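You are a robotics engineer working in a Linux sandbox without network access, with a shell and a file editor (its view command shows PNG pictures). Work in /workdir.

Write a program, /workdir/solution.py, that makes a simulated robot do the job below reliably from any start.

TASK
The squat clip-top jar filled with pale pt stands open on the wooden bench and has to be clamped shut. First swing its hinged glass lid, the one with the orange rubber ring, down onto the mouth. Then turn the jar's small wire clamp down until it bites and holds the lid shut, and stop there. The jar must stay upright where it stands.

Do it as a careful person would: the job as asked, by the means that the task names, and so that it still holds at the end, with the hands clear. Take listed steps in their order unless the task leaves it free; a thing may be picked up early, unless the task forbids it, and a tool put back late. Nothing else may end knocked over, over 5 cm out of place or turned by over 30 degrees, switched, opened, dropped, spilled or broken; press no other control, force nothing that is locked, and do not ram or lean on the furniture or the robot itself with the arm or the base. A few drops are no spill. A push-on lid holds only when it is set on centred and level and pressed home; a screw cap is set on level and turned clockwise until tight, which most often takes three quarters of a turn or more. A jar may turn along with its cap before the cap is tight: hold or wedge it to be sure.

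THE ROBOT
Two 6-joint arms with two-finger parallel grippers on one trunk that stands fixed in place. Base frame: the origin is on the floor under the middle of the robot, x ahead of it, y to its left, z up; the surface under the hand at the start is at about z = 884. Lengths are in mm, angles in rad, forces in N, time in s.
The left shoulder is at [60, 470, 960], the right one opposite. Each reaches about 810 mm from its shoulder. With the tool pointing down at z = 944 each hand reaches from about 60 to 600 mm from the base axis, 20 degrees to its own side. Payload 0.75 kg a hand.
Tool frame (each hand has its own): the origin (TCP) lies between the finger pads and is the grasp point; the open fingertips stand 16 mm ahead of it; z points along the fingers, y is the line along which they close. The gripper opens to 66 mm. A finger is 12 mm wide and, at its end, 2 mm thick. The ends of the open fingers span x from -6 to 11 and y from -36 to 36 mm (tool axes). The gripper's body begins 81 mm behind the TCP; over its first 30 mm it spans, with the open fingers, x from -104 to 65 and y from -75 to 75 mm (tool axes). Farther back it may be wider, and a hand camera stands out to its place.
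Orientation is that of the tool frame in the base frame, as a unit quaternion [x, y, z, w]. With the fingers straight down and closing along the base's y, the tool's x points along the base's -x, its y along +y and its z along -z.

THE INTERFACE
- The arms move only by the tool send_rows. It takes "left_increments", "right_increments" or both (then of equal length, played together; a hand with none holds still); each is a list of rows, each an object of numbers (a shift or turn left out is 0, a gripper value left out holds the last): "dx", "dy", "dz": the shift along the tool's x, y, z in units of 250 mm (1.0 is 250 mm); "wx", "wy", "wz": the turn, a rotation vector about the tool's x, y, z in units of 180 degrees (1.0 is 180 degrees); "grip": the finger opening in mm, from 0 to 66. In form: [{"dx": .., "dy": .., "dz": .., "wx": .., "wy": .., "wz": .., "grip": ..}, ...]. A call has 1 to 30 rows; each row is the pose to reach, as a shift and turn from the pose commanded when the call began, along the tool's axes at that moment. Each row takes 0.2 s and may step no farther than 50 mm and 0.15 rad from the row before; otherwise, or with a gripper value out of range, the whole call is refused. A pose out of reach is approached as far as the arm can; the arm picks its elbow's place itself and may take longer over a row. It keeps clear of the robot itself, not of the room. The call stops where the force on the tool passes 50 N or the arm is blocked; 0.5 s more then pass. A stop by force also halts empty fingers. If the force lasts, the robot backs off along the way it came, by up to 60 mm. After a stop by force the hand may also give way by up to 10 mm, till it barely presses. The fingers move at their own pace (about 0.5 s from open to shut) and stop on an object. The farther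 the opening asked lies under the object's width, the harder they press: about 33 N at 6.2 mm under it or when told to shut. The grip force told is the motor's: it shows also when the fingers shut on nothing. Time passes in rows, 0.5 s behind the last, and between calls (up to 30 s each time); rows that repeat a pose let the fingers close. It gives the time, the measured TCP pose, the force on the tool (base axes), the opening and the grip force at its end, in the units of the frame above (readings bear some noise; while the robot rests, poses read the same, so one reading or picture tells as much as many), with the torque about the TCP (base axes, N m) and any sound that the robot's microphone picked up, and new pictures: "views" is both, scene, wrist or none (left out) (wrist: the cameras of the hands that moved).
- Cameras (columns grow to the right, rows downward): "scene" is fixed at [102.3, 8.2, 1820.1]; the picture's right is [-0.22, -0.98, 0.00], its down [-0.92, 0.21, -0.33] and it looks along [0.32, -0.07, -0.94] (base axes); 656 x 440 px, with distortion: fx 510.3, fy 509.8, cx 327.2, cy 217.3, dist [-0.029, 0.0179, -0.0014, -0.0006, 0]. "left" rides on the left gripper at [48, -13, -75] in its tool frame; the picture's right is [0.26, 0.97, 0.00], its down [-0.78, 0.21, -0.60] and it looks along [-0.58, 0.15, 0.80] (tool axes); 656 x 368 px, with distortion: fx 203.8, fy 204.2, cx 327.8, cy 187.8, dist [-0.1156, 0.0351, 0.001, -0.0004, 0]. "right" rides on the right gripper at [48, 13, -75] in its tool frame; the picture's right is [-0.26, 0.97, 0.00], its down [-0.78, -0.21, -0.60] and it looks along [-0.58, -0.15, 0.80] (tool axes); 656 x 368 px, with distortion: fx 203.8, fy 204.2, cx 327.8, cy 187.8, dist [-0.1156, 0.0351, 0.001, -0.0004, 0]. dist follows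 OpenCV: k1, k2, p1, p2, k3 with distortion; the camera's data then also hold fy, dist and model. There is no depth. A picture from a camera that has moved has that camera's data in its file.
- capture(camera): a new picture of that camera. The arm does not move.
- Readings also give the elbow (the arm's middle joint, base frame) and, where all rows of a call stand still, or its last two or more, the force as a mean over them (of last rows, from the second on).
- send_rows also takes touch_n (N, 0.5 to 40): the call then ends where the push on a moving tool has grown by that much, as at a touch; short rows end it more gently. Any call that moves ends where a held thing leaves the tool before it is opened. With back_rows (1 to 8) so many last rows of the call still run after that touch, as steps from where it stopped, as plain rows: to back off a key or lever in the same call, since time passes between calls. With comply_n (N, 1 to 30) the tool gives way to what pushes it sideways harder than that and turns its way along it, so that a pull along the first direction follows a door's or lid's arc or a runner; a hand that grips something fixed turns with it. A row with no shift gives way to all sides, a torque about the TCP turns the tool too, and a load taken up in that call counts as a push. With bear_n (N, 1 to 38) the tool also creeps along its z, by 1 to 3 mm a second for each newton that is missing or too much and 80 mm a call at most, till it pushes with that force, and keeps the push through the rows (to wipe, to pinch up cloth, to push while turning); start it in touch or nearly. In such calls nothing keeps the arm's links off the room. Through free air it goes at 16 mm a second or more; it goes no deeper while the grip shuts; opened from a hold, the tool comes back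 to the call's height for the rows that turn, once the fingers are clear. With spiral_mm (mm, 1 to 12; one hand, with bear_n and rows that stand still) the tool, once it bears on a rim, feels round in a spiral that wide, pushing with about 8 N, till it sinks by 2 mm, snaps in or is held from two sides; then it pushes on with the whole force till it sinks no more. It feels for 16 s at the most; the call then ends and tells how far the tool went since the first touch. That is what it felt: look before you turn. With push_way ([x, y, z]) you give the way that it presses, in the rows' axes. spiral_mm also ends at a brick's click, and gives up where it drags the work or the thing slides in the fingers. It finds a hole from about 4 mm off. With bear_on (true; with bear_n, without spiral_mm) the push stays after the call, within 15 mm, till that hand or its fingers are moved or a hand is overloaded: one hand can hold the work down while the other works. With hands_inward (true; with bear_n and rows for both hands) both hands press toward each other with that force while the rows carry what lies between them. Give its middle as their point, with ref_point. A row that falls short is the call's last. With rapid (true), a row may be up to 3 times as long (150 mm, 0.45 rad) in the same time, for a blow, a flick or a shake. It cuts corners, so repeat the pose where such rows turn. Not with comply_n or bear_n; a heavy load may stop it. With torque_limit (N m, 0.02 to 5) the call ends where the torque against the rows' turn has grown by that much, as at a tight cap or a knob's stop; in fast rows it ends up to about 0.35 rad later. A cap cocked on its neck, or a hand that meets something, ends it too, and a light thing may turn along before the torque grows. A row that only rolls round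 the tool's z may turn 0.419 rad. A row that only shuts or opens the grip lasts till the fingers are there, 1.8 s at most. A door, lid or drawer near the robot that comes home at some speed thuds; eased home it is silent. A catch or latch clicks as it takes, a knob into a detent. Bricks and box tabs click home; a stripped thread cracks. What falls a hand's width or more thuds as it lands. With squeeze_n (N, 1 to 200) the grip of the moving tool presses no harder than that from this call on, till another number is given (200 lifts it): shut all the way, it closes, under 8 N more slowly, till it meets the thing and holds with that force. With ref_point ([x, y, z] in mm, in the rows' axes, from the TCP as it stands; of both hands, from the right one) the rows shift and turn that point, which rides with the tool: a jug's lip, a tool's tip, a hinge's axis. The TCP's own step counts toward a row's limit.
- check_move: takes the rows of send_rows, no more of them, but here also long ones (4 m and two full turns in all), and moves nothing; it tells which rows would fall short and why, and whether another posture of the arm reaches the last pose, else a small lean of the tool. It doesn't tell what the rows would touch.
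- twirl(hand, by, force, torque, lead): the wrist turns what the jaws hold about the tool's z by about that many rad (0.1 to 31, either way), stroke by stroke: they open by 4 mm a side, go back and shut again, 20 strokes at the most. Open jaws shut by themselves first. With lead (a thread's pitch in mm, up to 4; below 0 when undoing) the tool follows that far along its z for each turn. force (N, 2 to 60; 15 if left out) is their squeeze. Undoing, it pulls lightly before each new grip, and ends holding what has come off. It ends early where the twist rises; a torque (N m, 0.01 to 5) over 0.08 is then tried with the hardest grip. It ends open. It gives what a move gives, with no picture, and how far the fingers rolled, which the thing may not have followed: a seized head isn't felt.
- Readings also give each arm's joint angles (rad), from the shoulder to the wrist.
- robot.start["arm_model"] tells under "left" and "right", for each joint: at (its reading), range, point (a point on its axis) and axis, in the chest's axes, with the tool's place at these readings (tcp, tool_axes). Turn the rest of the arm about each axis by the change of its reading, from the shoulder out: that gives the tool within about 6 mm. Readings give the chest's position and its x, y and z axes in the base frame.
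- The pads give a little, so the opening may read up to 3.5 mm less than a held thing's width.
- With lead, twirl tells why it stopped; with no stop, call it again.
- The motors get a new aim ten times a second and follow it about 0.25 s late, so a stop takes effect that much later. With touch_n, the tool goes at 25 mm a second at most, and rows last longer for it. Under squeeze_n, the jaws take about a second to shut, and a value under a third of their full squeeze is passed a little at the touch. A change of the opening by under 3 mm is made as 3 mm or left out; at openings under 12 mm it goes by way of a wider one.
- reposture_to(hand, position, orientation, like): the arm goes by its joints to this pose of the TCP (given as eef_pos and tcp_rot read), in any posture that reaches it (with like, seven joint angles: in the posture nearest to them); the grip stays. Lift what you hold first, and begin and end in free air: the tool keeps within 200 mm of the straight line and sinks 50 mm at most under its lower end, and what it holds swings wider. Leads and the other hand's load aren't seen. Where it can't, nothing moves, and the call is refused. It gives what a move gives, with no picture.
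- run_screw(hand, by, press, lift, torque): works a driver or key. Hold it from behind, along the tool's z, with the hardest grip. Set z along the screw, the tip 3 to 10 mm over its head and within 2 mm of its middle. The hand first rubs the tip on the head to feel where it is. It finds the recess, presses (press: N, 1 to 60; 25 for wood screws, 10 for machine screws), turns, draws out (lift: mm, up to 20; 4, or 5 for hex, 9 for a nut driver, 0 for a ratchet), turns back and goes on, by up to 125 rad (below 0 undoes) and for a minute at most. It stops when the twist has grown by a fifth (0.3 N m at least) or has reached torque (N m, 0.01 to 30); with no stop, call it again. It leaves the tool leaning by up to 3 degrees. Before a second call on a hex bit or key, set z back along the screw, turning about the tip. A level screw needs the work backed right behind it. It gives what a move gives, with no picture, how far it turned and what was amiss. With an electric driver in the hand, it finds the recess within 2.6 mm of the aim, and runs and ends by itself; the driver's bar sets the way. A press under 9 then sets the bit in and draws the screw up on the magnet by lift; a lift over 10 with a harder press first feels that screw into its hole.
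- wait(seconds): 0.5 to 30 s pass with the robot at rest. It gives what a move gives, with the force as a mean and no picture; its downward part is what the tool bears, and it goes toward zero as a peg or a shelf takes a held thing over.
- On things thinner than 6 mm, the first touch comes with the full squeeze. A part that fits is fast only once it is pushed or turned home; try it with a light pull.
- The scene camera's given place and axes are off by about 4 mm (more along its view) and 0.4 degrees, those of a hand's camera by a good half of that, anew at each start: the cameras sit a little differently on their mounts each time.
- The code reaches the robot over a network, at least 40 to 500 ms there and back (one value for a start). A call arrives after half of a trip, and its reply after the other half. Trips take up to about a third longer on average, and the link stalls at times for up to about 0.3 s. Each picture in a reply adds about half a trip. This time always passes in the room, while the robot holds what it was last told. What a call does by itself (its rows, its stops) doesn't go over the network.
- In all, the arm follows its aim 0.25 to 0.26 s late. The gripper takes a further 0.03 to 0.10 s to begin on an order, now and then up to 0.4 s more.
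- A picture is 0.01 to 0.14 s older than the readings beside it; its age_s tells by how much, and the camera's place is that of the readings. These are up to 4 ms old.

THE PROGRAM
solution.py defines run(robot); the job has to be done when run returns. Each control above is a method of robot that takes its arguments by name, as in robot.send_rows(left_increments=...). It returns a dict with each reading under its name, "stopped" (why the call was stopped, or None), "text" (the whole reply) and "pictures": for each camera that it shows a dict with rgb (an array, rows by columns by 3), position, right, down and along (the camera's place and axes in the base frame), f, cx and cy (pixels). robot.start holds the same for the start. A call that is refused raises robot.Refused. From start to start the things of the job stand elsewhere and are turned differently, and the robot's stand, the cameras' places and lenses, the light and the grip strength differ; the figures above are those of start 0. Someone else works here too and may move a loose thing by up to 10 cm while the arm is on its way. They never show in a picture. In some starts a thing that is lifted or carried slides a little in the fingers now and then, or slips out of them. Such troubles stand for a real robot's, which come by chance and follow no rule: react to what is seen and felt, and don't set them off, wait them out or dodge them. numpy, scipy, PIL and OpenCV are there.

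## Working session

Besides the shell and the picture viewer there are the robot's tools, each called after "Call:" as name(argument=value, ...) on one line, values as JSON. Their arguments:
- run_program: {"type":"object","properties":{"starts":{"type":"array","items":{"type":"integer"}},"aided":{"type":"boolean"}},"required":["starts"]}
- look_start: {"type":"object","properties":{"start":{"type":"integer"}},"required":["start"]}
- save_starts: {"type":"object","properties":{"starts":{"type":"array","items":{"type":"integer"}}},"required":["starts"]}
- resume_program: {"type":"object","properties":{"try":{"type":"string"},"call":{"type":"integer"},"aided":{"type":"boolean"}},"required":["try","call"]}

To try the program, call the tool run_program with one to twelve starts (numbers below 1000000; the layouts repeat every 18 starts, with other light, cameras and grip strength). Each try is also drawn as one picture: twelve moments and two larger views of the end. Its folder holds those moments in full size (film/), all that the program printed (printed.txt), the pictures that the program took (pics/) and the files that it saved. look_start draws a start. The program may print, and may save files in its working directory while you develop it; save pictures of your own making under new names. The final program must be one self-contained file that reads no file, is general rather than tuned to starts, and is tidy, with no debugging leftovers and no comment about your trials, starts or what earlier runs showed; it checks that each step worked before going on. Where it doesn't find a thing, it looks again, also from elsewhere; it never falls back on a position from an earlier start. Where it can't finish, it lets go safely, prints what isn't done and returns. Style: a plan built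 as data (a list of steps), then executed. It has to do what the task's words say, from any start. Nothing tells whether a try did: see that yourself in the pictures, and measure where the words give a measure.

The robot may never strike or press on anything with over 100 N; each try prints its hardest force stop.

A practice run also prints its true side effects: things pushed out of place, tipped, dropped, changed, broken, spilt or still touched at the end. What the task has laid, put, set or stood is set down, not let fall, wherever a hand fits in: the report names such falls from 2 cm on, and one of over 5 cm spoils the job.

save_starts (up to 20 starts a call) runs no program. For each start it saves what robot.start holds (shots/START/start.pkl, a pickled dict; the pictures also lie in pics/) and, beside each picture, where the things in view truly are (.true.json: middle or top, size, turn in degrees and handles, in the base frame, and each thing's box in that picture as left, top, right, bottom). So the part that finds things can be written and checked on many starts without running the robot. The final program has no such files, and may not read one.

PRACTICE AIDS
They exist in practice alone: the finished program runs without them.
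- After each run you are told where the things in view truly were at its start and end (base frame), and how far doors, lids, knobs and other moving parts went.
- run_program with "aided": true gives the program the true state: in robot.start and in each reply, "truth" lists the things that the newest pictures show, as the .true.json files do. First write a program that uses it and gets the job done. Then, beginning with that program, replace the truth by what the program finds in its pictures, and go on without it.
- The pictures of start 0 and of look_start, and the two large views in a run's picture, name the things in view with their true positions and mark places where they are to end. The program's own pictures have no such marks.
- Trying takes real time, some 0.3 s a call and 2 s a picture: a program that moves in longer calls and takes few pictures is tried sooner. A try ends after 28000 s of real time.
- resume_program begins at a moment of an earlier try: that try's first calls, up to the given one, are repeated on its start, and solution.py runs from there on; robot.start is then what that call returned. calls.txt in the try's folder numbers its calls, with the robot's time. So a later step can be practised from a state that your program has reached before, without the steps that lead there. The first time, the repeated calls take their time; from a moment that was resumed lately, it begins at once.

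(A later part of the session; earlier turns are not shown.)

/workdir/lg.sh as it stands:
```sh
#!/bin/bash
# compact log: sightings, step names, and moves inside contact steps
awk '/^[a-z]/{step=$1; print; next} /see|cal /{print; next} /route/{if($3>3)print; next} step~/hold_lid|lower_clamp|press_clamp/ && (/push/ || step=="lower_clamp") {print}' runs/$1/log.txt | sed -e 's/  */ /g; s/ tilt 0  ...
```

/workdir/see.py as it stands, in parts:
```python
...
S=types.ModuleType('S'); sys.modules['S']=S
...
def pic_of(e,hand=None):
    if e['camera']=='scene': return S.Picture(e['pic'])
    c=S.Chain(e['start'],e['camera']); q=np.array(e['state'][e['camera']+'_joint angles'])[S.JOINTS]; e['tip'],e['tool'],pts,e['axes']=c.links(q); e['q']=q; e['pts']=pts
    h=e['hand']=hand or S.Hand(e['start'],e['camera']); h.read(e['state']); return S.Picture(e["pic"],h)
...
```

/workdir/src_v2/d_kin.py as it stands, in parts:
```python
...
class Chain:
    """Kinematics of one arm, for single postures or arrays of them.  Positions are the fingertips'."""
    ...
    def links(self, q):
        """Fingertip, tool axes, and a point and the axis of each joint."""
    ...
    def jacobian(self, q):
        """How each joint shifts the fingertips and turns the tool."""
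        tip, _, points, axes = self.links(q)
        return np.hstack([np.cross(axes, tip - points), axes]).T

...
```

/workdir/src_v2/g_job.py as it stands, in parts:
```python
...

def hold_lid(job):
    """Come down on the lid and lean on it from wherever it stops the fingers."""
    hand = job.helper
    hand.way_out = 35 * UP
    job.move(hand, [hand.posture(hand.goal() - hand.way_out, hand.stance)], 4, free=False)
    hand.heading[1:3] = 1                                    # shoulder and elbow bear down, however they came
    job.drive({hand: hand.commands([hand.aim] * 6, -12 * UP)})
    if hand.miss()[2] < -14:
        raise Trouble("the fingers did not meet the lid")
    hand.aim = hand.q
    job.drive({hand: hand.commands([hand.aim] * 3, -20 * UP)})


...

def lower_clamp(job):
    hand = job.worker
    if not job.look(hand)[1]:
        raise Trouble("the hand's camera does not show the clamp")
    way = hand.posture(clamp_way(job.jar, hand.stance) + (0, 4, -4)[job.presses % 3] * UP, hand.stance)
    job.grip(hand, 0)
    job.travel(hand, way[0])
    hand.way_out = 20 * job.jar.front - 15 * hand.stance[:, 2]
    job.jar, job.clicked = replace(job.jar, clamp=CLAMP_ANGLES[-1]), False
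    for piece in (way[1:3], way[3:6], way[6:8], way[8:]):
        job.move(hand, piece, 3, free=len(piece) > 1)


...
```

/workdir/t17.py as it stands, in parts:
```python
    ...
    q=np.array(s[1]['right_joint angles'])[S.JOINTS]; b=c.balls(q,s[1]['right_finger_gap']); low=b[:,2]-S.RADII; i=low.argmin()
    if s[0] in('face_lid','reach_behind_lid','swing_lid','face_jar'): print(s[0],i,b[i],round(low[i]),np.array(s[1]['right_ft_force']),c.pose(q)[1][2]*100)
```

Call:
run_program(starts=[30,25,32,33,20,29], aided=true)

```text
start 30: the program ran to its end; ended at 185 s after 72 calls; force stops 0; side effects: none; picture: runs/029_start30/film.png
truly, at the start (base frame, mm): clip jar lid middle [325.0, -166.0, 1010.0], turned to 125.0 degrees (shut 0.0, open 125.0); clip jar clamp middle [478.0, -153.0, 955.0], turned to 80.0 degrees (shut 0.0, open 80.0); pork pate clip jar middle [409.0, -159.0, 928.0], turned 95.0 degrees; tomato middle [306.0, -450.0, 913.0], turned -132.0 degrees; tomato middle [375.0, -440.0, 914.0], turned -102.0 degrees; tomato middle [435.0, -475.0, 914.0], turned 6.0 degrees; tomato middle [375.0, -509.0, 913.0], turned 165.0 degrees; tomato middle [305.0, -524.0, 913.0], turned -1.0 degrees; kernel bowl middle [559.0, -359.0, 908.0], turned 176.0 degrees; tomato middle [353.0, -575.0, 914.0], turned -62.0 degrees; juice bottle middle [634.0, 417.0, 998.0], turned -169.0 degrees; tomato tray middle [357.0, -574.0, 911.0], turned -94.0 degrees; tomato middle [286.0, -592.0, 914.0], turned 179.0 degrees; tomato middle [427.0, -573.0, 914.0], turned 47.0 degrees; tomato middle [343.0, -643.0, 914.0], turned 110.0 degrees; tomato middle [412.0, -645.0, 915.0], turned -178.0 degrees
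truly, at the end (base frame, mm): clip jar lid middle [405.0, -162.0, 979.0], turned to -0.0 degrees (shut 0.0, open 125.0); clip jar clamp middle [456.0, -160.0, 937.0], turned to -0.0 degrees (shut 0.0, open 80.0); tomato middle [306.0, -450.0, 913.0], turned -132.0 degrees; tomato middle [375.0, -440.0, 914.0], turned -102.0 degrees; tomato middle [305.0, -524.0, 913.0], turned -1.0 degrees; tomato middle [375.0, -509.0, 913.0], turned 165.0 degrees; tomato middle [435.0, -475.0, 914.0], turned 6.0 degrees; pork pate clip jar middle [405.0, -162.0, 928.0], turned 93.0 degrees; tomato middle [353.0, -575.0, 914.0], turned -62.0 degrees; tomato middle [286.0, -592.0, 914.0], turned 179.0 degrees; tomato tray middle [357.0, -574.0, 911.0], turned -94.0 degrees; tomato middle [427.0, -573.0, 914.0], turned 47.0 degrees; kernel bowl middle [559.0, -359.0, 908.0], turned 176.0 degrees; tomato middle [343.0, -643.0, 914.0], turned 110.0 degrees; tomato middle [412.0, -645.0, 915.0], turned -178.0 degrees; juice bottle middle [634.0, 417.0, 998.0], turned -169.0 degrees
truly, parts that move: clip jar lid turns from 0 (shut) to 125 (open) degrees: 125 at the start, -0 to 125 on the way, -0 at the end; clip jar clamp turns from 0 (shut) to 80 (open) degrees: 80 at the start, 0 to 80 on the way, -0 at the end; walnut cracker lever turns from 0 (shut) to 77 (open) degrees: -0 at the start, -0 to -0 on the way, -0 at the end; cherry stoner plunger slides from 0 (shut) to 58 (open) mm: -0 at the start, -0 to -0 on the way, -0 at the end; tomato mill crank turns from 0 (shut) to 360 (open) degrees: -0 at the start, -0 to -0 on the way, -0 at the end
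Letting go, could not press the clamp until it bites: its check failed.
Done: the lid is shut and the clamp has clicked home.

start 25: the program ran to its end; ended at 654 s after 272 calls; force stops 0; side effects: none; picture: runs/029_start25/film.png
truly, at the start (base frame, mm): clip jar lid middle [383.0, 66.0, 1009.0], turned to 125.0 degrees (shut 0.0, open 125.0); clip jar clamp middle [508.0, -23.0, 954.0], turned to 80.0 degrees (shut 0.0, open 80.0); pork pate clip jar middle [451.0, 17.0, 927.0], turned 54.0 degrees; crown cap middle [610.0, 152.0, 892.0], turned -178.0 degrees; crown cap middle [611.0, 115.0, 892.0], turned -178.0 degrees
truly, at the end (base frame, mm): clip jar lid middle [447.0, 4.0, 978.0], turned to -0.0 degrees (shut 0.0, open 125.0); clip jar clamp middle [487.0, -28.0, 936.0], turned to -0.0 degrees (shut 0.0, open 80.0); tomato middle [409.0, -495.0, 912.0], turned -125.0 degrees; tomato middle [476.0, -477.0, 913.0], turned -96.0 degrees; tomato middle [416.0, -569.0, 912.0], turned 5.0 degrees; tomato middle [483.0, -546.0, 912.0], turned 172.0 degrees; tomato middle [539.0, -505.0, 913.0], turned 13.0 degrees; juice bottle middle [633.0, 405.0, 997.0], turned -162.0 degrees; tomato middle [405.0, -638.0, 913.0], turned -174.0 degrees; tomato middle [469.0, -613.0, 914.0], turned -55.0 degrees; tomato tray middle [473.0, -612.0, 910.0], turned -88.0 degrees
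truly, parts that move: clip jar lid turns from 0 (shut) to 125 (open) degrees: 125 at the start, -0 to 125 on the way, -0 at the end; clip jar clamp turns from 0 (shut) to 80 (open) degrees: 80 at the start, 0 to 80 on the way, -0 at the end; crown capper ram slides from 0 (shut) to 42 (open) mm: -0 at the start, -0 to -0 on the way, -0 at the end; cherry stoner plunger slides from 0 (shut) to 58 (open) mm: -0 at the start, -0 to -0 on the way, -0 at the end; crown capper lever turns from 0 (shut) to 85 (open) degrees: -0 at the start, -0 to -0 on the way, -0 at the end; walnut cracker lever turns from 0 (shut) to 77 (open) degrees: -0 at the start, -0 to -0 on the way, -0 at the end
Letting go, could not press the clamp until it bites: its check failed.
Letting go, could not press the clamp until it bites: its check failed.
Letting go, could not press the clamp until it bites: its check failed.
Letting go, could not press the clamp until it bites: its check failed.
Done: the lid is shut and the clamp has clicked home.

start 32: the program ran to its end; ended at 132 s after 65 calls; force stops 0; side effects: none; picture: runs/029_start32/film.png
truly, at the start (base frame, mm): clip jar lid middle [520.0, 119.0, 1008.0], turned to 125.0 degrees (shut 0.0, open 125.0); clip jar clamp middle [380.0, 57.0, 952.0], turned to 80.0 degrees (shut 0.0, open 80.0); tomato middle [368.0, -483.0, 912.0], turned -171.0 degrees; tomato middle [376.0, -413.0, 911.0], turned 8.0 degrees; tomato middle [431.0, -455.0, 912.0], turned -53.0 degrees; tomato middle [433.0, -524.0, 912.0], turned 120.0 degrees; tomato middle [365.0, -340.0, 911.0], turned -123.0 degrees; tomato middle [410.0, -589.0, 912.0], turned 120.0 degrees; tomato tray middle [435.0, -454.0, 909.0], turned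 -85.0 degrees; tomato middle [442.0, -387.0, 911.0], turned 175.0 degrees; tomato middle [430.0, -319.0, 912.0], turned -93.0 degrees; tomato middle [501.0, -515.0, 913.0], turned -168.0 degrees; tomato middle [504.0, -441.0, 912.0], turned 57.0 degrees; pork pate clip jar middle [444.0, 85.0, 926.0], turned -66.0 degrees; tomato middle [495.0, -343.0, 912.0], turned 16.0 degrees; tomato middle [517.0, -582.0, 912.0], turned 166.0 degrees
truly, at the end (base frame, mm): clip jar lid middle [446.0, 82.0, 977.0], turned to -0.0 degrees (shut 0.0, open 125.0); clip jar clamp middle [399.0, 61.0, 935.0], turned to -0.0 degrees (shut 0.0, open 80.0); tomato middle [365.0, -340.0, 911.0], turned -123.0 degrees; tomato middle [376.0, -413.0, 911.0], turned 8.0 degrees; tomato middle [430.0, -319.0, 912.0], turned -93.0 degrees; tomato middle [368.0, -483.0, 912.0], turned -171.0 degrees; tomato middle [442.0, -387.0, 911.0], turned 175.0 degrees; tomato middle [431.0, -455.0, 912.0], turned -53.0 degrees; tomato tray middle [435.0, -454.0, 909.0], turned -85.0 degrees; tomato middle [495.0, -343.0, 912.0], turned 16.0 degrees; tomato middle [433.0, -524.0, 912.0], turned 120.0 degrees; tomato middle [504.0, -441.0, 912.0], turned 57.0 degrees; crown cap middle [533.0, 316.0, 890.0], turned -175.0 degrees; crown cap middle [536.0, 280.0, 890.0], turned -175.0 degrees; tomato middle [410.0, -589.0, 912.0], turned 120.0 degrees; tomato middle [501.0, -515.0, 913.0], turned -168.0 degrees
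truly, parts that move: clip jar lid turns from 0 (shut) to 125 (open) degrees: 125 at the start, -0 to 125 on the way, -0 at the end; clip jar clamp turns from 0 (shut) to 80 (open) degrees: 80 at the start, -0 to 80 on the way, -0 at the end; cherry stoner plunger slides from 0 (shut) to 58 (open) mm: -0 at the start, -0 to -0 on the way, -0 at the end; crown capper ram slides from 0 (shut) to 42 (open) mm: -0 at the start, -0 to -0 on the way, -0 at the end; walnut cracker lever turns from 0 (shut) to 77 (open) degrees: -0 at the start, -0 to -0 on the way, -0 at the end
Done: the lid is shut and the clamp has clicked home.

start 33: the program ran to its end; ended at 131 s after 65 calls; force stops 0; side effects: none; picture: runs/029_start33/film.png
truly, at the start (base frame, mm): clip jar lid middle [523.0, -18.0, 998.0], turned to 125.0 degrees (shut 0.0, open 125.0); clip jar clamp middle [374.0, 20.0, 943.0], turned to 80.0 degrees (shut 0.0, open 80.0); pork pate clip jar middle [442.0, 3.0, 916.0], turned -104.0 degrees; tomato middle [449.0, -168.0, 901.0], turned -122.0 degrees; tomato middle [462.0, -242.0, 901.0], turned 9.0 degrees; tomato middle [515.0, -146.0, 902.0], turned -92.0 degrees; tomato middle [527.0, -214.0, 901.0], turned 176.0 degrees; tomato middle [455.0, -312.0, 902.0], turned -170.0 degrees; tomato middle [518.0, -282.0, 903.0], turned -52.0 degrees; tomato middle [580.0, -169.0, 902.0], turned 17.0 degrees; tomato tray middle [521.0, -281.0, 899.0], turned -84.0 degrees; tomato middle [520.0, -351.0, 902.0], turned 121.0 degrees; tomato middle [590.0, -268.0, 902.0], turned 58.0 degrees
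truly, at the end (base frame, mm): clip jar lid middle [445.0, 5.0, 967.0], turned to -0.0 degrees (shut 0.0, open 125.0); clip jar clamp middle [395.0, 18.0, 925.0], turned to -0.0 degrees (shut 0.0, open 80.0); tomato middle [455.0, -312.0, 902.0], turned -170.0 degrees; tomato middle [462.0, -242.0, 901.0], turned 9.0 degrees; tomato middle [498.0, -417.0, 902.0], turned 121.0 degrees; tomato middle [520.0, -351.0, 902.0], turned 121.0 degrees; tomato middle [518.0, -282.0, 903.0], turned -52.0 degrees; tomato middle [449.0, -168.0, 901.0], turned -122.0 degrees; tomato tray middle [521.0, -281.0, 899.0], turned -84.0 degrees; tomato middle [527.0, -214.0, 901.0], turned 176.0 degrees; tomato middle [589.0, -341.0, 903.0], turned -167.0 degrees; tomato middle [515.0, -146.0, 902.0], turned -92.0 degrees; tomato middle [590.0, -268.0, 902.0], turned 58.0 degrees; tomato middle [605.0, -408.0, 902.0], turned 167.0 degrees; tomato middle [580.0, -169.0, 902.0], turned 17.0 degrees; wiping cloth middle [550.0, -550.0, 876.0], its own corners [[624.0, -441.0, 874.0], [447.0, -460.0, 874.0], [463.0, -658.0, 874.0], [660.0, -635.0, 874.0]], 97% lying open
truly, parts that move: clip jar lid turns from 0 (shut) to 125 (open) degrees: 125 at the start, -0 to 125 on the way, -0 at the end; clip jar clamp turns from 0 (shut) to 80 (open) degrees: 80 at the start, -0 to 80 on the way, -0 at the end; tomato mill crank turns from 0 (shut) to 360 (open) degrees: -0 at the start, -0 to -0 on the way, -0 at the end
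Done: the lid is shut and the clamp has clicked home.

start 20: the program ran to its end; ended at 150 s after 68 calls; force stops 0; side effects: none; picture: runs/029_start20/film.png
truly, at the start (base frame, mm): clip jar lid middle [352.0, -64.0, 1010.0], turned to 125.0 degrees (shut 0.0, open 125.0); clip jar clamp middle [501.0, -27.0, 955.0], turned to 80.0 degrees (shut 0.0, open 80.0); pork pate clip jar middle [434.0, -44.0, 929.0], turned 104.0 degrees; walnut middle [500.0, 681.0, 907.0], turned -171.0 degrees; walnut middle [559.0, 670.0, 907.0], turned 166.0 degrees; walnut middle [534.0, 703.0, 907.0], turned 107.0 degrees; walnut middle [598.0, 663.0, 907.0], turned 138.0 degrees
truly, at the end (base frame, mm): clip jar lid middle [432.0, -45.0, 980.0], turned to -0.0 degrees (shut 0.0, open 125.0); clip jar clamp middle [483.0, -39.0, 938.0], turned to -0.0 degrees (shut 0.0, open 80.0); tomato middle [363.0, -642.0, 913.0], turned -134.0 degrees; tomato middle [431.0, -634.0, 915.0], turned -104.0 degrees; pork pate clip jar middle [432.0, -45.0, 929.0], turned 97.0 degrees
truly, parts that move: clip jar lid turns from 0 (shut) to 125 (open) degrees: 125 at the start, -0 to 125 on the way, -0 at the end; clip jar clamp turns from 0 (shut) to 80 (open) degrees: 80 at the start, -0 to 80 on the way, -0 at the end; crown capper ram slides from 0 (shut) to 42 (open) mm: -0 at the start, -0 to -0 on the way, -0 at the end; cherry stoner plunger slides from 0 (shut) to 58 (open) mm: -0 at the start, -0 to -0 on the way, -0 at the end
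Done: the lid is shut and the clamp has clicked home.

start 29: the program ran to its end; ended at 155 s after 69 calls; force stops 1, the hardest at 50 N; side effects: none; picture: runs/029_start29/film.png
truly, at the start (base frame, mm): clip jar lid middle [497.0, -52.0, 1012.0], turned to 125.0 degrees (shut 0.0, open 125.0); clip jar clamp middle [370.0, 35.0, 957.0], turned to 80.0 degrees (shut 0.0, open 80.0); pork pate clip jar middle [427.0, -4.0, 931.0], turned -124.0 degrees; tomato middle [448.0, -262.0, 915.0], turned -127.0 degrees; tomato middle [515.0, -246.0, 917.0], turned -97.0 degrees; tomato middle [454.0, -336.0, 916.0], turned 4.0 degrees; tomato middle [521.0, -315.0, 916.0], turned 171.0 degrees; tomato middle [441.0, -406.0, 917.0], turned -175.0 degrees; tomato middle [578.0, -275.0, 917.0], turned 11.0 degrees; tomato middle [506.0, -382.0, 917.0], turned -57.0 degrees; tomato tray middle [510.0, -381.0, 914.0], turned -89.0 degrees
truly, at the end (base frame, mm): clip jar lid middle [431.0, -2.0, 982.0], turned to -0.0 degrees (shut 0.0, open 125.0); clip jar clamp middle [388.0, 25.0, 940.0], turned to -0.0 degrees (shut 0.0, open 80.0); tomato middle [441.0, -406.0, 917.0], turned -175.0 degrees; tomato middle [454.0, -336.0, 916.0], turned 4.0 degrees; tomato middle [448.0, -262.0, 915.0], turned -127.0 degrees; tomato middle [506.0, -382.0, 917.0], turned -57.0 degrees; tomato middle [521.0, -315.0, 916.0], turned 171.0 degrees; tomato middle [502.0, -451.0, 917.0], turned 116.0 degrees; tomato tray middle [510.0, -381.0, 914.0], turned -89.0 degrees; tomato middle [515.0, -246.0, 917.0], turned -97.0 degrees; tomato middle [475.0, -514.0, 916.0], turned 116.0 degrees; tomato middle [579.0, -374.0, 917.0], turned 53.0 degrees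; tomato middle [578.0, -275.0, 917.0], turned 11.0 degrees; tomato middle [571.0, -447.0, 918.0], turned -172.0 degrees; tomato middle [582.0, -515.0, 916.0], turned 162.0 degrees; pork pate clip jar middle [431.0, -2.0, 931.0], turned -123.0 degrees
truly, parts that move: clip jar lid turns from 0 (shut) to 125 (open) degrees: 125 at the start, -0 to 125 on the way, -0 at the end; clip jar clamp turns from 0 (shut) to 80 (open) degrees: 80 at the start, -0 to 80 on the way, -0 at the end; tomato mill crank turns from 0 (shut) to 360 (open) degrees: -0 at the start, -0 to -0 on the way, -0 at the end; walnut cracker lever turns from 0 (shut) to 77 (open) degrees: -0 at the start, -0 to -0 on the way, -0 at the end
Letting go, could not press the clamp until it bites: an arm was held up (stopped in row 5 (right hand): the force on the tool passed its limit at 50 N (the readings are from after the stop); the commanded pose is now the measured one).
Done: the lid is shut and the clamp has clicked home.
```

```bash
cd /workdir && python3 sm.py 029 | cut -d'|' -f1-3
```

```text
20 swi d0/0° low d1/0° c6.7 click@pre ['-43'] end d2/-7° off 11 5 lack 2 | s min 56 l:74,72,73,61,65,66,63 r:83,74,64
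25 swi d1/0° low d3/0° c6.9 |RETRY| low d6/0° c6.9 
29 swi d0/0° low d2/0° c6.4 click@pre ['-25'] |RETRY| end d4/1° off 5 11 lack 0 
30 swi d0/0° low d1/0° c17 click@pre [] |RETRY| end d5/-2° off 11 16 lack 0 
32 swi d0/0° low d2/0° c6.2 click@pre ['-31'] end d4/0° off 13 13 lack 2 | s min 64 l:82,63,66 r:67,72,71,55,70,70,61
33 swi d0/0° low d2/0° c17.1 click@pre ['-31'] end d4/0° off 6 22 lack 0 | s min 41 l:79,76,76,64,70,71,66 r:83,70,68
```

```bash
cd /workdir && p(){ ./lg.sh $1 | awk '/^[a-z]/{s=$1} s=="press_clamp"' | sed 's/, 9[0-9][0-9]\]/]/; s/push/p/g; s/miss/m/g; s/tip//g; s/clamp/c/; s/jar //' | cut -c1-170; }; p 028_start25; p 029_start25 | head -30; p 029_start30; p 029_start20
```

```text
press_c
 54 l5 [-2,-6,20] m[2,0,0] f[-5,3,22] p[2,0,-22] r5 [64,2,-49] m[0,0,-4] f[9,20,-2] p[-5,0,0] | c 6.4 [453, 15] yaw 54
 55 l5 [-2,-6,20] m[2,0,0] f[-7,2,22] p[3,0,-24] r5 [64,1,-50] m[1,-2,-6] f[13,25,-1] p[-8,0,0] | c 6.1 [453, 15] yaw 54
 56 l5 [-3,-8,20] m[1,-2,0] f[-14,2,24] p[6,0,-26] r5 [63,2,-45] m[1,-1,-3] f[2,-17,-3] p[-13,0,0] | c 5.5 [452, 14] yaw 54
 57 l5 [-3,-8,20] m[1,-2,0] f[-1,0,33] p[9,0,-29] r5 [61,3,-43] m[1,-1,1] f[5,-20,-1] p[-19,0,0] | c 5.1 [452, 14] yaw 54
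 58 l5 [-3,-8,21] m[1,-2,0] f[-22,3,27] p[12,0,-30] r5 [61,3,-41] m[1,0,5] f[15,4,4] p[-25,0,0] | c 4.8 [451, 15] yaw 54
 59 l5 [-5,-8,20] m[-1,-2,0] f[-29,5,26] p[15,0,-30] r5 [57,2,-45] m[-2,0,5] f[15,-5,4] p[-31,0,0] | c 1.5 [449, 15] yaw 54
 60 l5 [-4,-7,21] m[0,-2,0] f[-22,2,32] p[19,0,-30] r5 [57,1,-49] m[2,-1,2] f[17,-11,3] p[-37,0,0] | c -0 [449, 15] yaw 53 tilt 0 ['heard: click']
press_c
 54 l5 [-2,-3,21] m[1,0,-1] f[-12,3,19] p[2,0,-22] r5 [68,1,-56] m[2,-2,-7] f[1,-9,-7] p[-5,0,0] | c 6.9 [453, 15] yaw 54
 55 l5 [-2,-3,21] m[1,0,-1] f[-4,2,24] p[3,0,-24] r5 [68,1,-56] m[2,-3,-9] f[2,-18,-6] p[-8,0,0] | c 6.9 [453, 15] yaw 54
 56 l5 [-2,-4,20] m[1,-1,-1] f[-7,2,28] p[6,0,-26] r5 [66,2,-47] m[-1,-2,-1] f[-2,-28,-5] p[-13,0,0] | c 6.9 [453, 14] yaw 54
 57 l5 [-2,-4,20] m[1,-1,-1] f[-20,5,26] p[9,0,-29] r5 [64,3,-47] m[1,-1,2] f[12,3,6] p[-19,0,0] | c 6.8 [453, 15] yaw 55
 58 l5 [-2,-2,21] m[1,0,-1] f[-25,5,26] p[12,0,-30] r5 [64,4,-47] m[1,0,6] f[18,11,8] p[-25,0,0] | c 6.8 [453, 15] yaw 55
 59 l5 [-3,-3,21] m[0,0,-1] f[-27,5,26] p[15,0,-30] r5 [62,4,-47] m[0,2,9] f[25,19,14] p[-31,0,0] | c 6.6 [451, 16] yaw 55
 60 l5 [-4,-4,20] m[-1,-1,-1] f[-27,5,28] p[19,0,-30] r5 [61,4,-47] m[1,3,12] f[27,20,12] p[-37,0,0] | c 5.7 [451, 16] yaw 55
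 61 l5 [-4,-4,20] m[-1,-1,-1] f[-27,3,28] p[22,0,-30] r5 [60,3,-49] m[0,3,13] f[22,-6,7] p[-43,0,0] | c 4.8 [451, 15] yaw 54
 62 l7 [-3,-5,21] m[0,-2,-1] f[-5,2,16] p[0,0,-15] r7 [63,-2,-59] m[4,-2,3] f[-5,-16,1] | c 6.8 [451, 14] yaw 54
press_c
 107 l5 [-1,-8,20] m[2,-2,-1] f[3,0,27] p[2,0,-22] r5 [64,2,-50] m[-2,0,-4] f[5,9,-5] p[-5,0,0] | c 6.9 [453, 11] yaw 54
 108 l5 [-1,-8,19] m[1,-2,-1] f[-9,1,21] p[3,0,-24] r5 [64,2,-49] m[2,0,-4] f[16,26,0] p[-8,0,0] | c 6.9 [453, 11] yaw 54
 109 l5 [-1,-9,19] m[1,-3,-1] f[2,-1,28] p[6,0,-26] r5 [63,1,-48] m[1,-1,-3] f[3,-14,-6] p[-13,0,0] | c 6.9 [452, 10] yaw 54
 110 l5 [-1,-9,19] m[1,-2,-1] f[-6,2,29] p[9,0,-29] r5 [62,1,-46] m[1,-1,-1] f[3,-29,-6] p[-19,0,0] | c 6.9 [452, 10] yaw 54
 111 l5 [-1,-9,19] m[1,-2,-1] f[-4,0,33] p[12,0,-30] r5 [61,2,-46] m[1,-1,0] f[15,3,3] p[-25,0,0] | c 7 [452, 11] yaw 54
 112 l5 [-2,-8,19] m[1,-2,-1] f[-13,1,30] p[15,0,-30] r5 [58,2,-46] m[-1,-1,1] f[8,-30,-3] p[-31,0,0] | c 6.7 [452, 11] yaw 54
 113 l5 [-3,-8,20] m[-1,-2,-1] f[-29,4,24] p[18,0,-30] r5 [56,3,-47] m[0,0,2] f[22,0,4] p[-37,0,0] | c 5.3 [451, 12] yaw 54
 114 l5 [-3,-8,19] m[0,-2,-1] f[-13,1,34] p[22,0,-30] r5 [56,2,-47] m[2,-1,2] f[29,14,7] p[-43,0,0] | c 4.4 [451, 12] yaw 54
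 115 l7 [-3,-10,20] m[0,-3,-1] f[10,-1,22] p[0,0,-15] r7 [59,0,-49] m[4,-2,1] f[-6,-23,-4] | c 6.3 [451, 11] yaw 54
press_c
 156 l5 [-3,-6,20] m[1,-1,0] f[-4,1,23] p[2,0,-22] r5 [65,3,-52] m[0,1,0] f[0,-7,-8] p[-5,0,0] | c 6.9 [451, 10] yaw 54
 157 l5 [-2,-6,19] m[2,0,0] f[4,0,30] p[3,0,-24] r5 [65,4,-52] m[2,2,2] f[14,26,4] p[-8,0,0] | c 6.8 [451, 9] yaw 54
 158 l5 [-2,-7,19] m[1,-1,0] f[10,-2,36] p[5,0,-26] r5 [64,3,-52] m[1,2,5] f[13,15,3] p[-13,0,0] | c 6.9 [450, 9] yaw 54
 159 l5 [-2,-7,19] m[1,-2,-1] f[10,-2,40] p[9,0,-29] r5 [63,3,-53] m[1,3,7] f[10,0,7] p[-19,0,0] | c 6.8 [450, 9] yaw 54
 160 l5 [-3,-6,18] m[1,-1,-1] f[-20,4,28] p[12,0,-30] r5 [61,2,-53] m[0,3,9] f[16,6,10] p[-25,0,0] | c 6.7 [449, 9] yaw 53
 161 l5 [-5,-6,18] m[-1,-1,-1] f[-31,4,25] p[15,0,-30] r5 [58,2,-54] m[-1,3,10] f[24,12,14] p[-31,0,0] | c 6.7 [448, 10] yaw 53
 162 l5 [-5,-7,18] m[-1,-2,-1] f[-12,1,36] p[19,0,-30] r5 [57,2,-54] m[1,3,11] f[20,-7,9] p[-37,0,0] | c 6.6 [448, 10] yaw 53
 163 l5 [-5,-8,18] m[-1,-3,-1] f[-23,2,29] p[22,0,-30] r5 [56,1,-54] m[1,2,12] f[25,4,10] p[-43,0,0] | c 5.3 [447, 10] yaw 52
 164 l7 [-4,-9,19] m[0,-3,0] f[-2,1,20] p[0,0,-15] r7 [59,-4,-65] m[5,-2,2] f[-3,-16,2] | c 6.6 [447, 9] yaw 52
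press_c
 56 l5 [-7,-7,20] m[0,0,0] f[1,2,23] p[2,0,-22] r5 [63,5,-54] m[-1,3,-3] f[24,7,-1] p[-5,0,0] | c 6.8 [409, -160] yaw 95
 57 l5 [-8,-8,20] m[-1,-1,-1] f[-4,5,24] p[4,0,-24] r5 [59,3,-53] m[-2,3,-3] f[8,4,-9] p[-8,0,0] | c 5.5 [409, -160] yaw 95
 58 l5 [-11,-9,21] m[-3,-2,1] f[-6,2,25] p[7,0,-26] r5 [55,0,-54] m[-2,1,-4] f[28,7,-2] p[-13,0,0] | c 4.8 [407, -162] yaw 93
 59 l5 [-12,-9,20] m[-4,-2,0] f[-14,10,28] p[11,0,-29] r5 [52,-1,-54] m[-1,-1,-5] f[16,1,-8] p[-19,0,0] | c 0.9 [405, -162] yaw 93
 60 l7 [-13,-10,21] m[-5,-3,0] f[-2,4,16] p[0,0,-14] r7 [51,-1,-53] m[-2,-1,-4] f[-5,-2,-11] | c 0.8 [405, -163] yaw 93
press_c
 55 l5 [78,-1,-52] m[2,3,-1] f[-13,26,-4] p[-5,0,0] r5 [-8,4,17] m[0,0,-1] f[4,0,30] p[2,0,-22] | c 6.5 [434, -43] yaw 104
 56 l5 [78,-1,-52] m[2,4,-1] f[-12,30,-3] p[-8,0,0] r5 [-8,4,17] m[0,0,-1] f[-7,-6,25] p[4,0,-24] | c 6.4 [434, -44] yaw 104
 57 l5 [78,-2,-52] m[1,3,-2] f[-10,29,-2] p[-13,0,0] r5 [-8,4,17] m[0,0,-1] f[-9,-8,26] p[6,0,-26] | c 6.1 [434, -44] yaw 103
 58 l5 [77,-2,-53] m[1,4,-3] f[-3,25,-2] p[-19,0,0] r5 [-8,4,19] m[0,0,1] f[3,2,39] p[9,0,-29] | c 5.8 [434, -44] yaw 103
 59 l5 [76,-2,-53] m[1,4,-4] f[-3,27,-4] p[-25,0,0] r5 [-8,4,18] m[0,0,0] f[-10,-6,35] p[12,0,-30] | c 5.6 [433, -44] yaw 103
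 60 l5 [75,-2,-54] m[1,5,-6] f[10,13,-2] p[-31,0,0] r5 [-8,4,19] m[0,0,0] f[-21,-10,27] p[16,0,-30] | c 5.5 [433, -44] yaw 102
 61 l5 [70,-4,-53] m[-3,3,-6] f[2,30,-5] p[-37,0,0] r5 [-8,4,17] m[0,0,-1] f[-10,-3,34] p[18,0,-30] | c 4.9 [432, -45] yaw 99
 62 l5 [66,-4,-53] m[-2,2,-7] f[25,1,-7] p[-43,0,0] r5 [-9,5,18] m[-1,1,0] f[-13,-3,31] p[22,0,-30] | c -0 [432, -45] yaw 97 tilt 0 ['heard: click']
```

```bash
cd /workdir && cat > t19.py <<'EOF'
from see import *
import sys
np.set_printoptions(precision=2,suppress=True,linewidth=200)
for pat in sys.argv[1:]:
  for f in sorted(glob.glob(f'runs/{pat}*/log.pkl')):
    d=pickle.load(open(f,'rb')); P=[s for s in d['states'] if s[0]=='press_clamp']; t=f[5:-8].replace('start','')
    if not P: continue
    w=P[0][5]; h=[k for k in S.SIDES if k!=w][0]
    for k in (w,h):
        P=[s for s in d['states'] if s[0] in('press_clamp','lower_clamp')]
        t+='  %s q2 %.2f maxF %.0f'%(k[0],P[-1][1][k+'_joint angles'][3],max(np.linalg.norm(s[1][k+'_ft_force']) for s in P))
    o=[(np.linalg.norm(s[1][k+'_ft_force']),s[0],s[1][k+'_joint angles'][3]) for s in d['states'] for k in S.SIDES if s[0] not in('press_clamp','lower_clamp','hold_lid')]
    print(t,' free %.0f %s %.2f'%max(o))
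EOF
python3 t19.py 026_start2 028
```

```text
026_20  l q2 0.90 maxF 32  r q2 1.62 maxF 33  free 23 face_jar 1.28
026_21  l q2 1.60 maxF 22  r q2 1.12 maxF 37  free 27 take_bearings 0.90
026_22  l q2 1.08 maxF 30  r q2 1.13 maxF 28  free 30 face_jar 1.06
026_24  l q2 1.28 maxF 31  r q2 1.10 maxF 33  free 32 face_jar 0.96
028_18  l q2 1.31 maxF 25  r q2 1.44 maxF 38  free 27 face_jar 1.04
028_19  r q2 0.95 maxF 36  l q2 1.11 maxF 33  free 27 swing_lid 0.93
028_25  r q2 1.11 maxF 28  l q2 1.15 maxF 39  free 27 withdraw 1.11
028_27  l q2 1.18 maxF 31  r q2 1.30 maxF 33  free 30 face_jar 0.97
028_28  r q2 1.13 maxF 25  l q2 1.33 maxF 33  free 28 swing_lid 0.72
028_29  l q2 1.72 maxF 26  r q2 1.69 maxF 41  free 35 reach_over_lid 0.67
028_30  r q2 1.72 maxF 30  l q2 1.72 maxF 33  free 29 reach_over_lid 0.77
028_31  r q2 1.48 maxF 30  l q2 1.19 maxF 28  free 24 face_jar 1.22
028_32  r q2 1.21 maxF 27  l q2 1.37 maxF 48  free 31 face_jar 0.89
028_33  l q2 1.64 maxF 24  r q2 0.98 maxF 38  free 26 reach_over_lid 0.84
028_34  l q2 1.15 maxF 24  r q2 1.45 maxF 33  free 28 face_lid 1.02
028_35  l q2 0.87 maxF 35  r q2 1.01 maxF 41  free 36 face_jar 0.73
```

```bash
cd /workdir && cat > t20.py <<'EOF'
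from see import *
import sys
np.set_printoptions(precision=1,suppress=True,linewidth=200)
for n,k in (('028_start29','right'),('029_start29','right'),('028_start32','left')):
    d=pickle.load(open(f'runs/{n}/log.pkl','rb')); c=S.Chain(d['start'],k)
    for s in d['states']:
        if s[0] in('hold_lid','press_clamp'):
            q=np.array(s[1][k+'_joint angles'])[S.JOINTS]; tip,tool,pts,ax=c.links(q); F=np.array(s[1][k+'_ft_force']); T=np.array(s[1][k+'_torque'])
            print(s[0][:4],(q*1000).astype(int),F,T,np.cross(ax,(tip-16*tool[:,2]-pts)/1000)@F+ax@T)
    J=c.jacobian(q); J[:3]/=1000; print(np.linalg.inv(J.T)[:3])
EOF
python3 t20.py
```

```text
hold [ 763  667  838  387 1333 -543] [ 5.9  4.8 -3.7] [ 0.1 -0.2 -0.1] [-1.   2.3 -0.1 -0.5 -1.5 -0. ]
hold [ 763  667  841  398 1325 -552] [-7.  -7.  11.2] [ 0.1 -0.1 -0.1] [ 0.5 -7.2 -2.6  0.8  1.1  0.1]
hold [ 763  667  841  401 1323 -552] [-12.7 -13.9  16.3] [0.1 0.1 0.1] [  0.8 -10.4  -2.9   1.3   2.7  -0. ]
pres [ 761  667  845  403 1311 -555] [18.1 12.7 34.5] [-0.3  0.4  0.2] [ -3.4 -19.  -15.4   2.   -5.7   0.1]
pres [ 761  667  845  405 1312 -555] [-2.7 -9.2 22. ] [ 0.3  0.2 -0. ] [ -2.2 -13.5  -6.7   1.2   0.1   0.1]
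pres [ 757  670  840  403 1318 -555] [-1.  -9.4 24.4] [0.2 0.2 0. ] [ -3.1 -14.7  -7.6   1.1  -0.1   0.1]
pres [ 756  668  840  403 1312 -562] [14.   1.7 32. ] [-0.1  0.1  0.1] [ -5.7 -18.4 -13.2   0.9  -4.1  -0. ]
pres [ 757  668  841  403 1309 -560] [-7.9 -5.7 -3.9] [ 0.3 -0.1 -0.1] [1.4 1.7 2.7 0.1 1.8 0.1]
pres [ 757  668  841  403 1309 -560] [-5.5 -5.6 -3.8] [ 0.3 -0.1 -0.1] [ 0.3  1.6  2.3 -0.2  1.4  0. ]
pres [ 759  730  600  375 1489 -478] [-24.9 -23.3 -12.2] [ 0.4 -0.2 -0.1] [ 2.5  4.2  7.5 -0.1  6.8 -0. ]
pres [ 536 -504 1693  -42 1646  -89] [6.9 5.9 7.1] [ 0.3 -0.3  0.1] [ 0.5 -0.3 -3.5  0.4 -2.6 -0. ]
pres [ 536 -504 1693  -44 1648  -89] [7.9 5.6 6. ] [ 0.3 -0.3  0.1] [ 0.4  0.1 -3.2  0.2 -2.6 -0. ]
[[-2.8  2.6 -1.7  0.8 -1.  -2.5]
 [ 4.6  1.6 -1.  -1.4 -0.3  4.3]
 [-0.   1.2 -4.4 -0.   3.2 -0.1]]
hold [ 764  668  833  384 1340 -541] [20.3 18.5  4.7] [-0.2  0.1  0. ] [-2.4 -1.4 -5.8 -0.  -5.3  0. ]
hold [ 764  665  845  398 1325 -546] [-2.3 -3.8 14.3] [0.2 0.2 0. ] [-0.3 -8.6 -4.5  1.1 -0.   0.1]
hold [ 764  665  845  400 1321 -545] [-10.  -10.6  14.8] [ 0.4 -0.1 -0.2] [ 0.5 -9.8 -3.4  1.2  1.5  0.1]
pres [ 763  665  845  398 1319 -546] [12.6  6.7 30.6] [-0.1  0.5  0.2] [ -3.1 -17.1 -12.8   1.9  -4.    0. ]
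pres [ 761  665  846  401 1319 -552] [ -9.8 -13.8  17.8] [ 0.4 -0.3 -0.2] [ -0.8 -11.7  -4.2   0.9   1.6   0. ]
pres [ 759  668  838  401 1325 -548] [-14.  -22.3  16.1] [ 0.3 -0.3 -0.1] [ -2.1 -11.1  -2.3   0.2   3.3  -0. ]
pres [ 759  668  840  403 1321 -548] [-12.5 -20.4  17.7] [ 0.6 -0.2 -0.2] [ -2.1 -12.   -3.3   0.6   2.7   0.1]
pres [ 763  667  841  401 1319 -548] [-13.1 -12.3  -6.8] [ 0.3 -0.2 -0.1] [ 1.3  2.9  4.9 -0.3  3.4  0. ]
pres [ 761  667  841  401 1319 -548] [-2.5 -1.5 -1.2] [ 0.2  0.  -0. ] [0.6 0.5 0.8 0.2 0.5 0. ]
pres [ 763  714  632  377 1475 -476] [-24.1 -23.3 -12. ] [ 0.4 -0.2 -0.1] [ 2.2  4.1  7.5 -0.3  6.7 -0. ]
pres [ 532 -504 1693  -40 1641  -89] [9.1 6.8 9.5] [ 0.3 -0.3  0.1] [ 0.5 -0.4 -4.6  0.3 -3.2 -0. ]
pres [ 532 -504 1693  -40 1641  -89] [9.6 6.1 9.9] [ 0.3 -0.3  0.1] [ 0.3 -0.4 -4.7  0.1 -3.2 -0. ]
[[-2.7  2.6 -1.7  0.8 -1.  -2.5]
 [ 4.6  1.5 -1.  -1.4 -0.3  4.3]
 [-0.   1.2 -4.4 -0.   3.2 -0.1]]
hold [ 661  354 1365  400  972 -778] [10.4 -7.9 15.5] [ 0.3  0.3 -0.2] [-0.8 -7.4 -8.3  1.  -3.1 -0. ]
hold [ 661  354 1368  403  969 -778] [ 4.6 -3.3 21.6] [ 0.2  0.  -0.1] [ -0.4 -11.4  -9.4   1.3  -2.6  -0.1]
hold [ 660  354 1368  408  969 -773] [ 3.8  0.2 26.7] [ 0.1  0.4 -0.2] [ -1.3 -14.1 -10.5   1.5  -2.3   0. ]
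pres [ 660  354 1368  408  965 -768] [ 9.1 -3.3 32. ] [ 0.2  0.3 -0.2] [ -2.  -16.7 -14.    1.7  -3.9  -0.1]
pres [ 658  354 1370  414  965 -773] [ 4.7  0.  30.4] [ 0.4  0.3 -0.1] [ -1.7 -16.  -12.1   1.4  -2.7  -0. ]
pres [ 658  354 1370  415  963 -775] [ 1.3  4.2 29. ] [-0.  -0.2  0. ] [ -2.2 -16.1 -11.1   1.2  -2.4  -0.1]
pres [ 658  354 1372  417  963 -777] [11.5 -0.2 35.1] [ 0. -0.  0.] [ -4.4 -18.7 -15.5   1.3  -4.7  -0. ]
pres [ 658  354 1372  415  960 -777] [ 2.4  7.3 28.5] [-0.2 -0.3  0.1] [ -3.9 -16.  -10.8   0.7  -2.5  -0. ]
pres [ 654  356 1372  415  958 -780] [18.  -1.8 36.2] [ 0.3  0.3 -0.3] [ -6.  -18.6 -16.8   1.   -5.5  -0.1]
pres [ 654  356 1372  415  958 -778] [25.6 -2.9 40. ] [ 0.3  0.1 -0.2] [ -8.5 -20.5 -19.9   0.7  -7.3  -0.1]
[[-1.3  2.8 -4.3  0.2  1.9 -0.7]
 [-1.7 -2.1  3.3  1.2 -0.4 -2.5]
 [ 0.  -0.6 -2.5 -0.9  2.8  1.5]]
```

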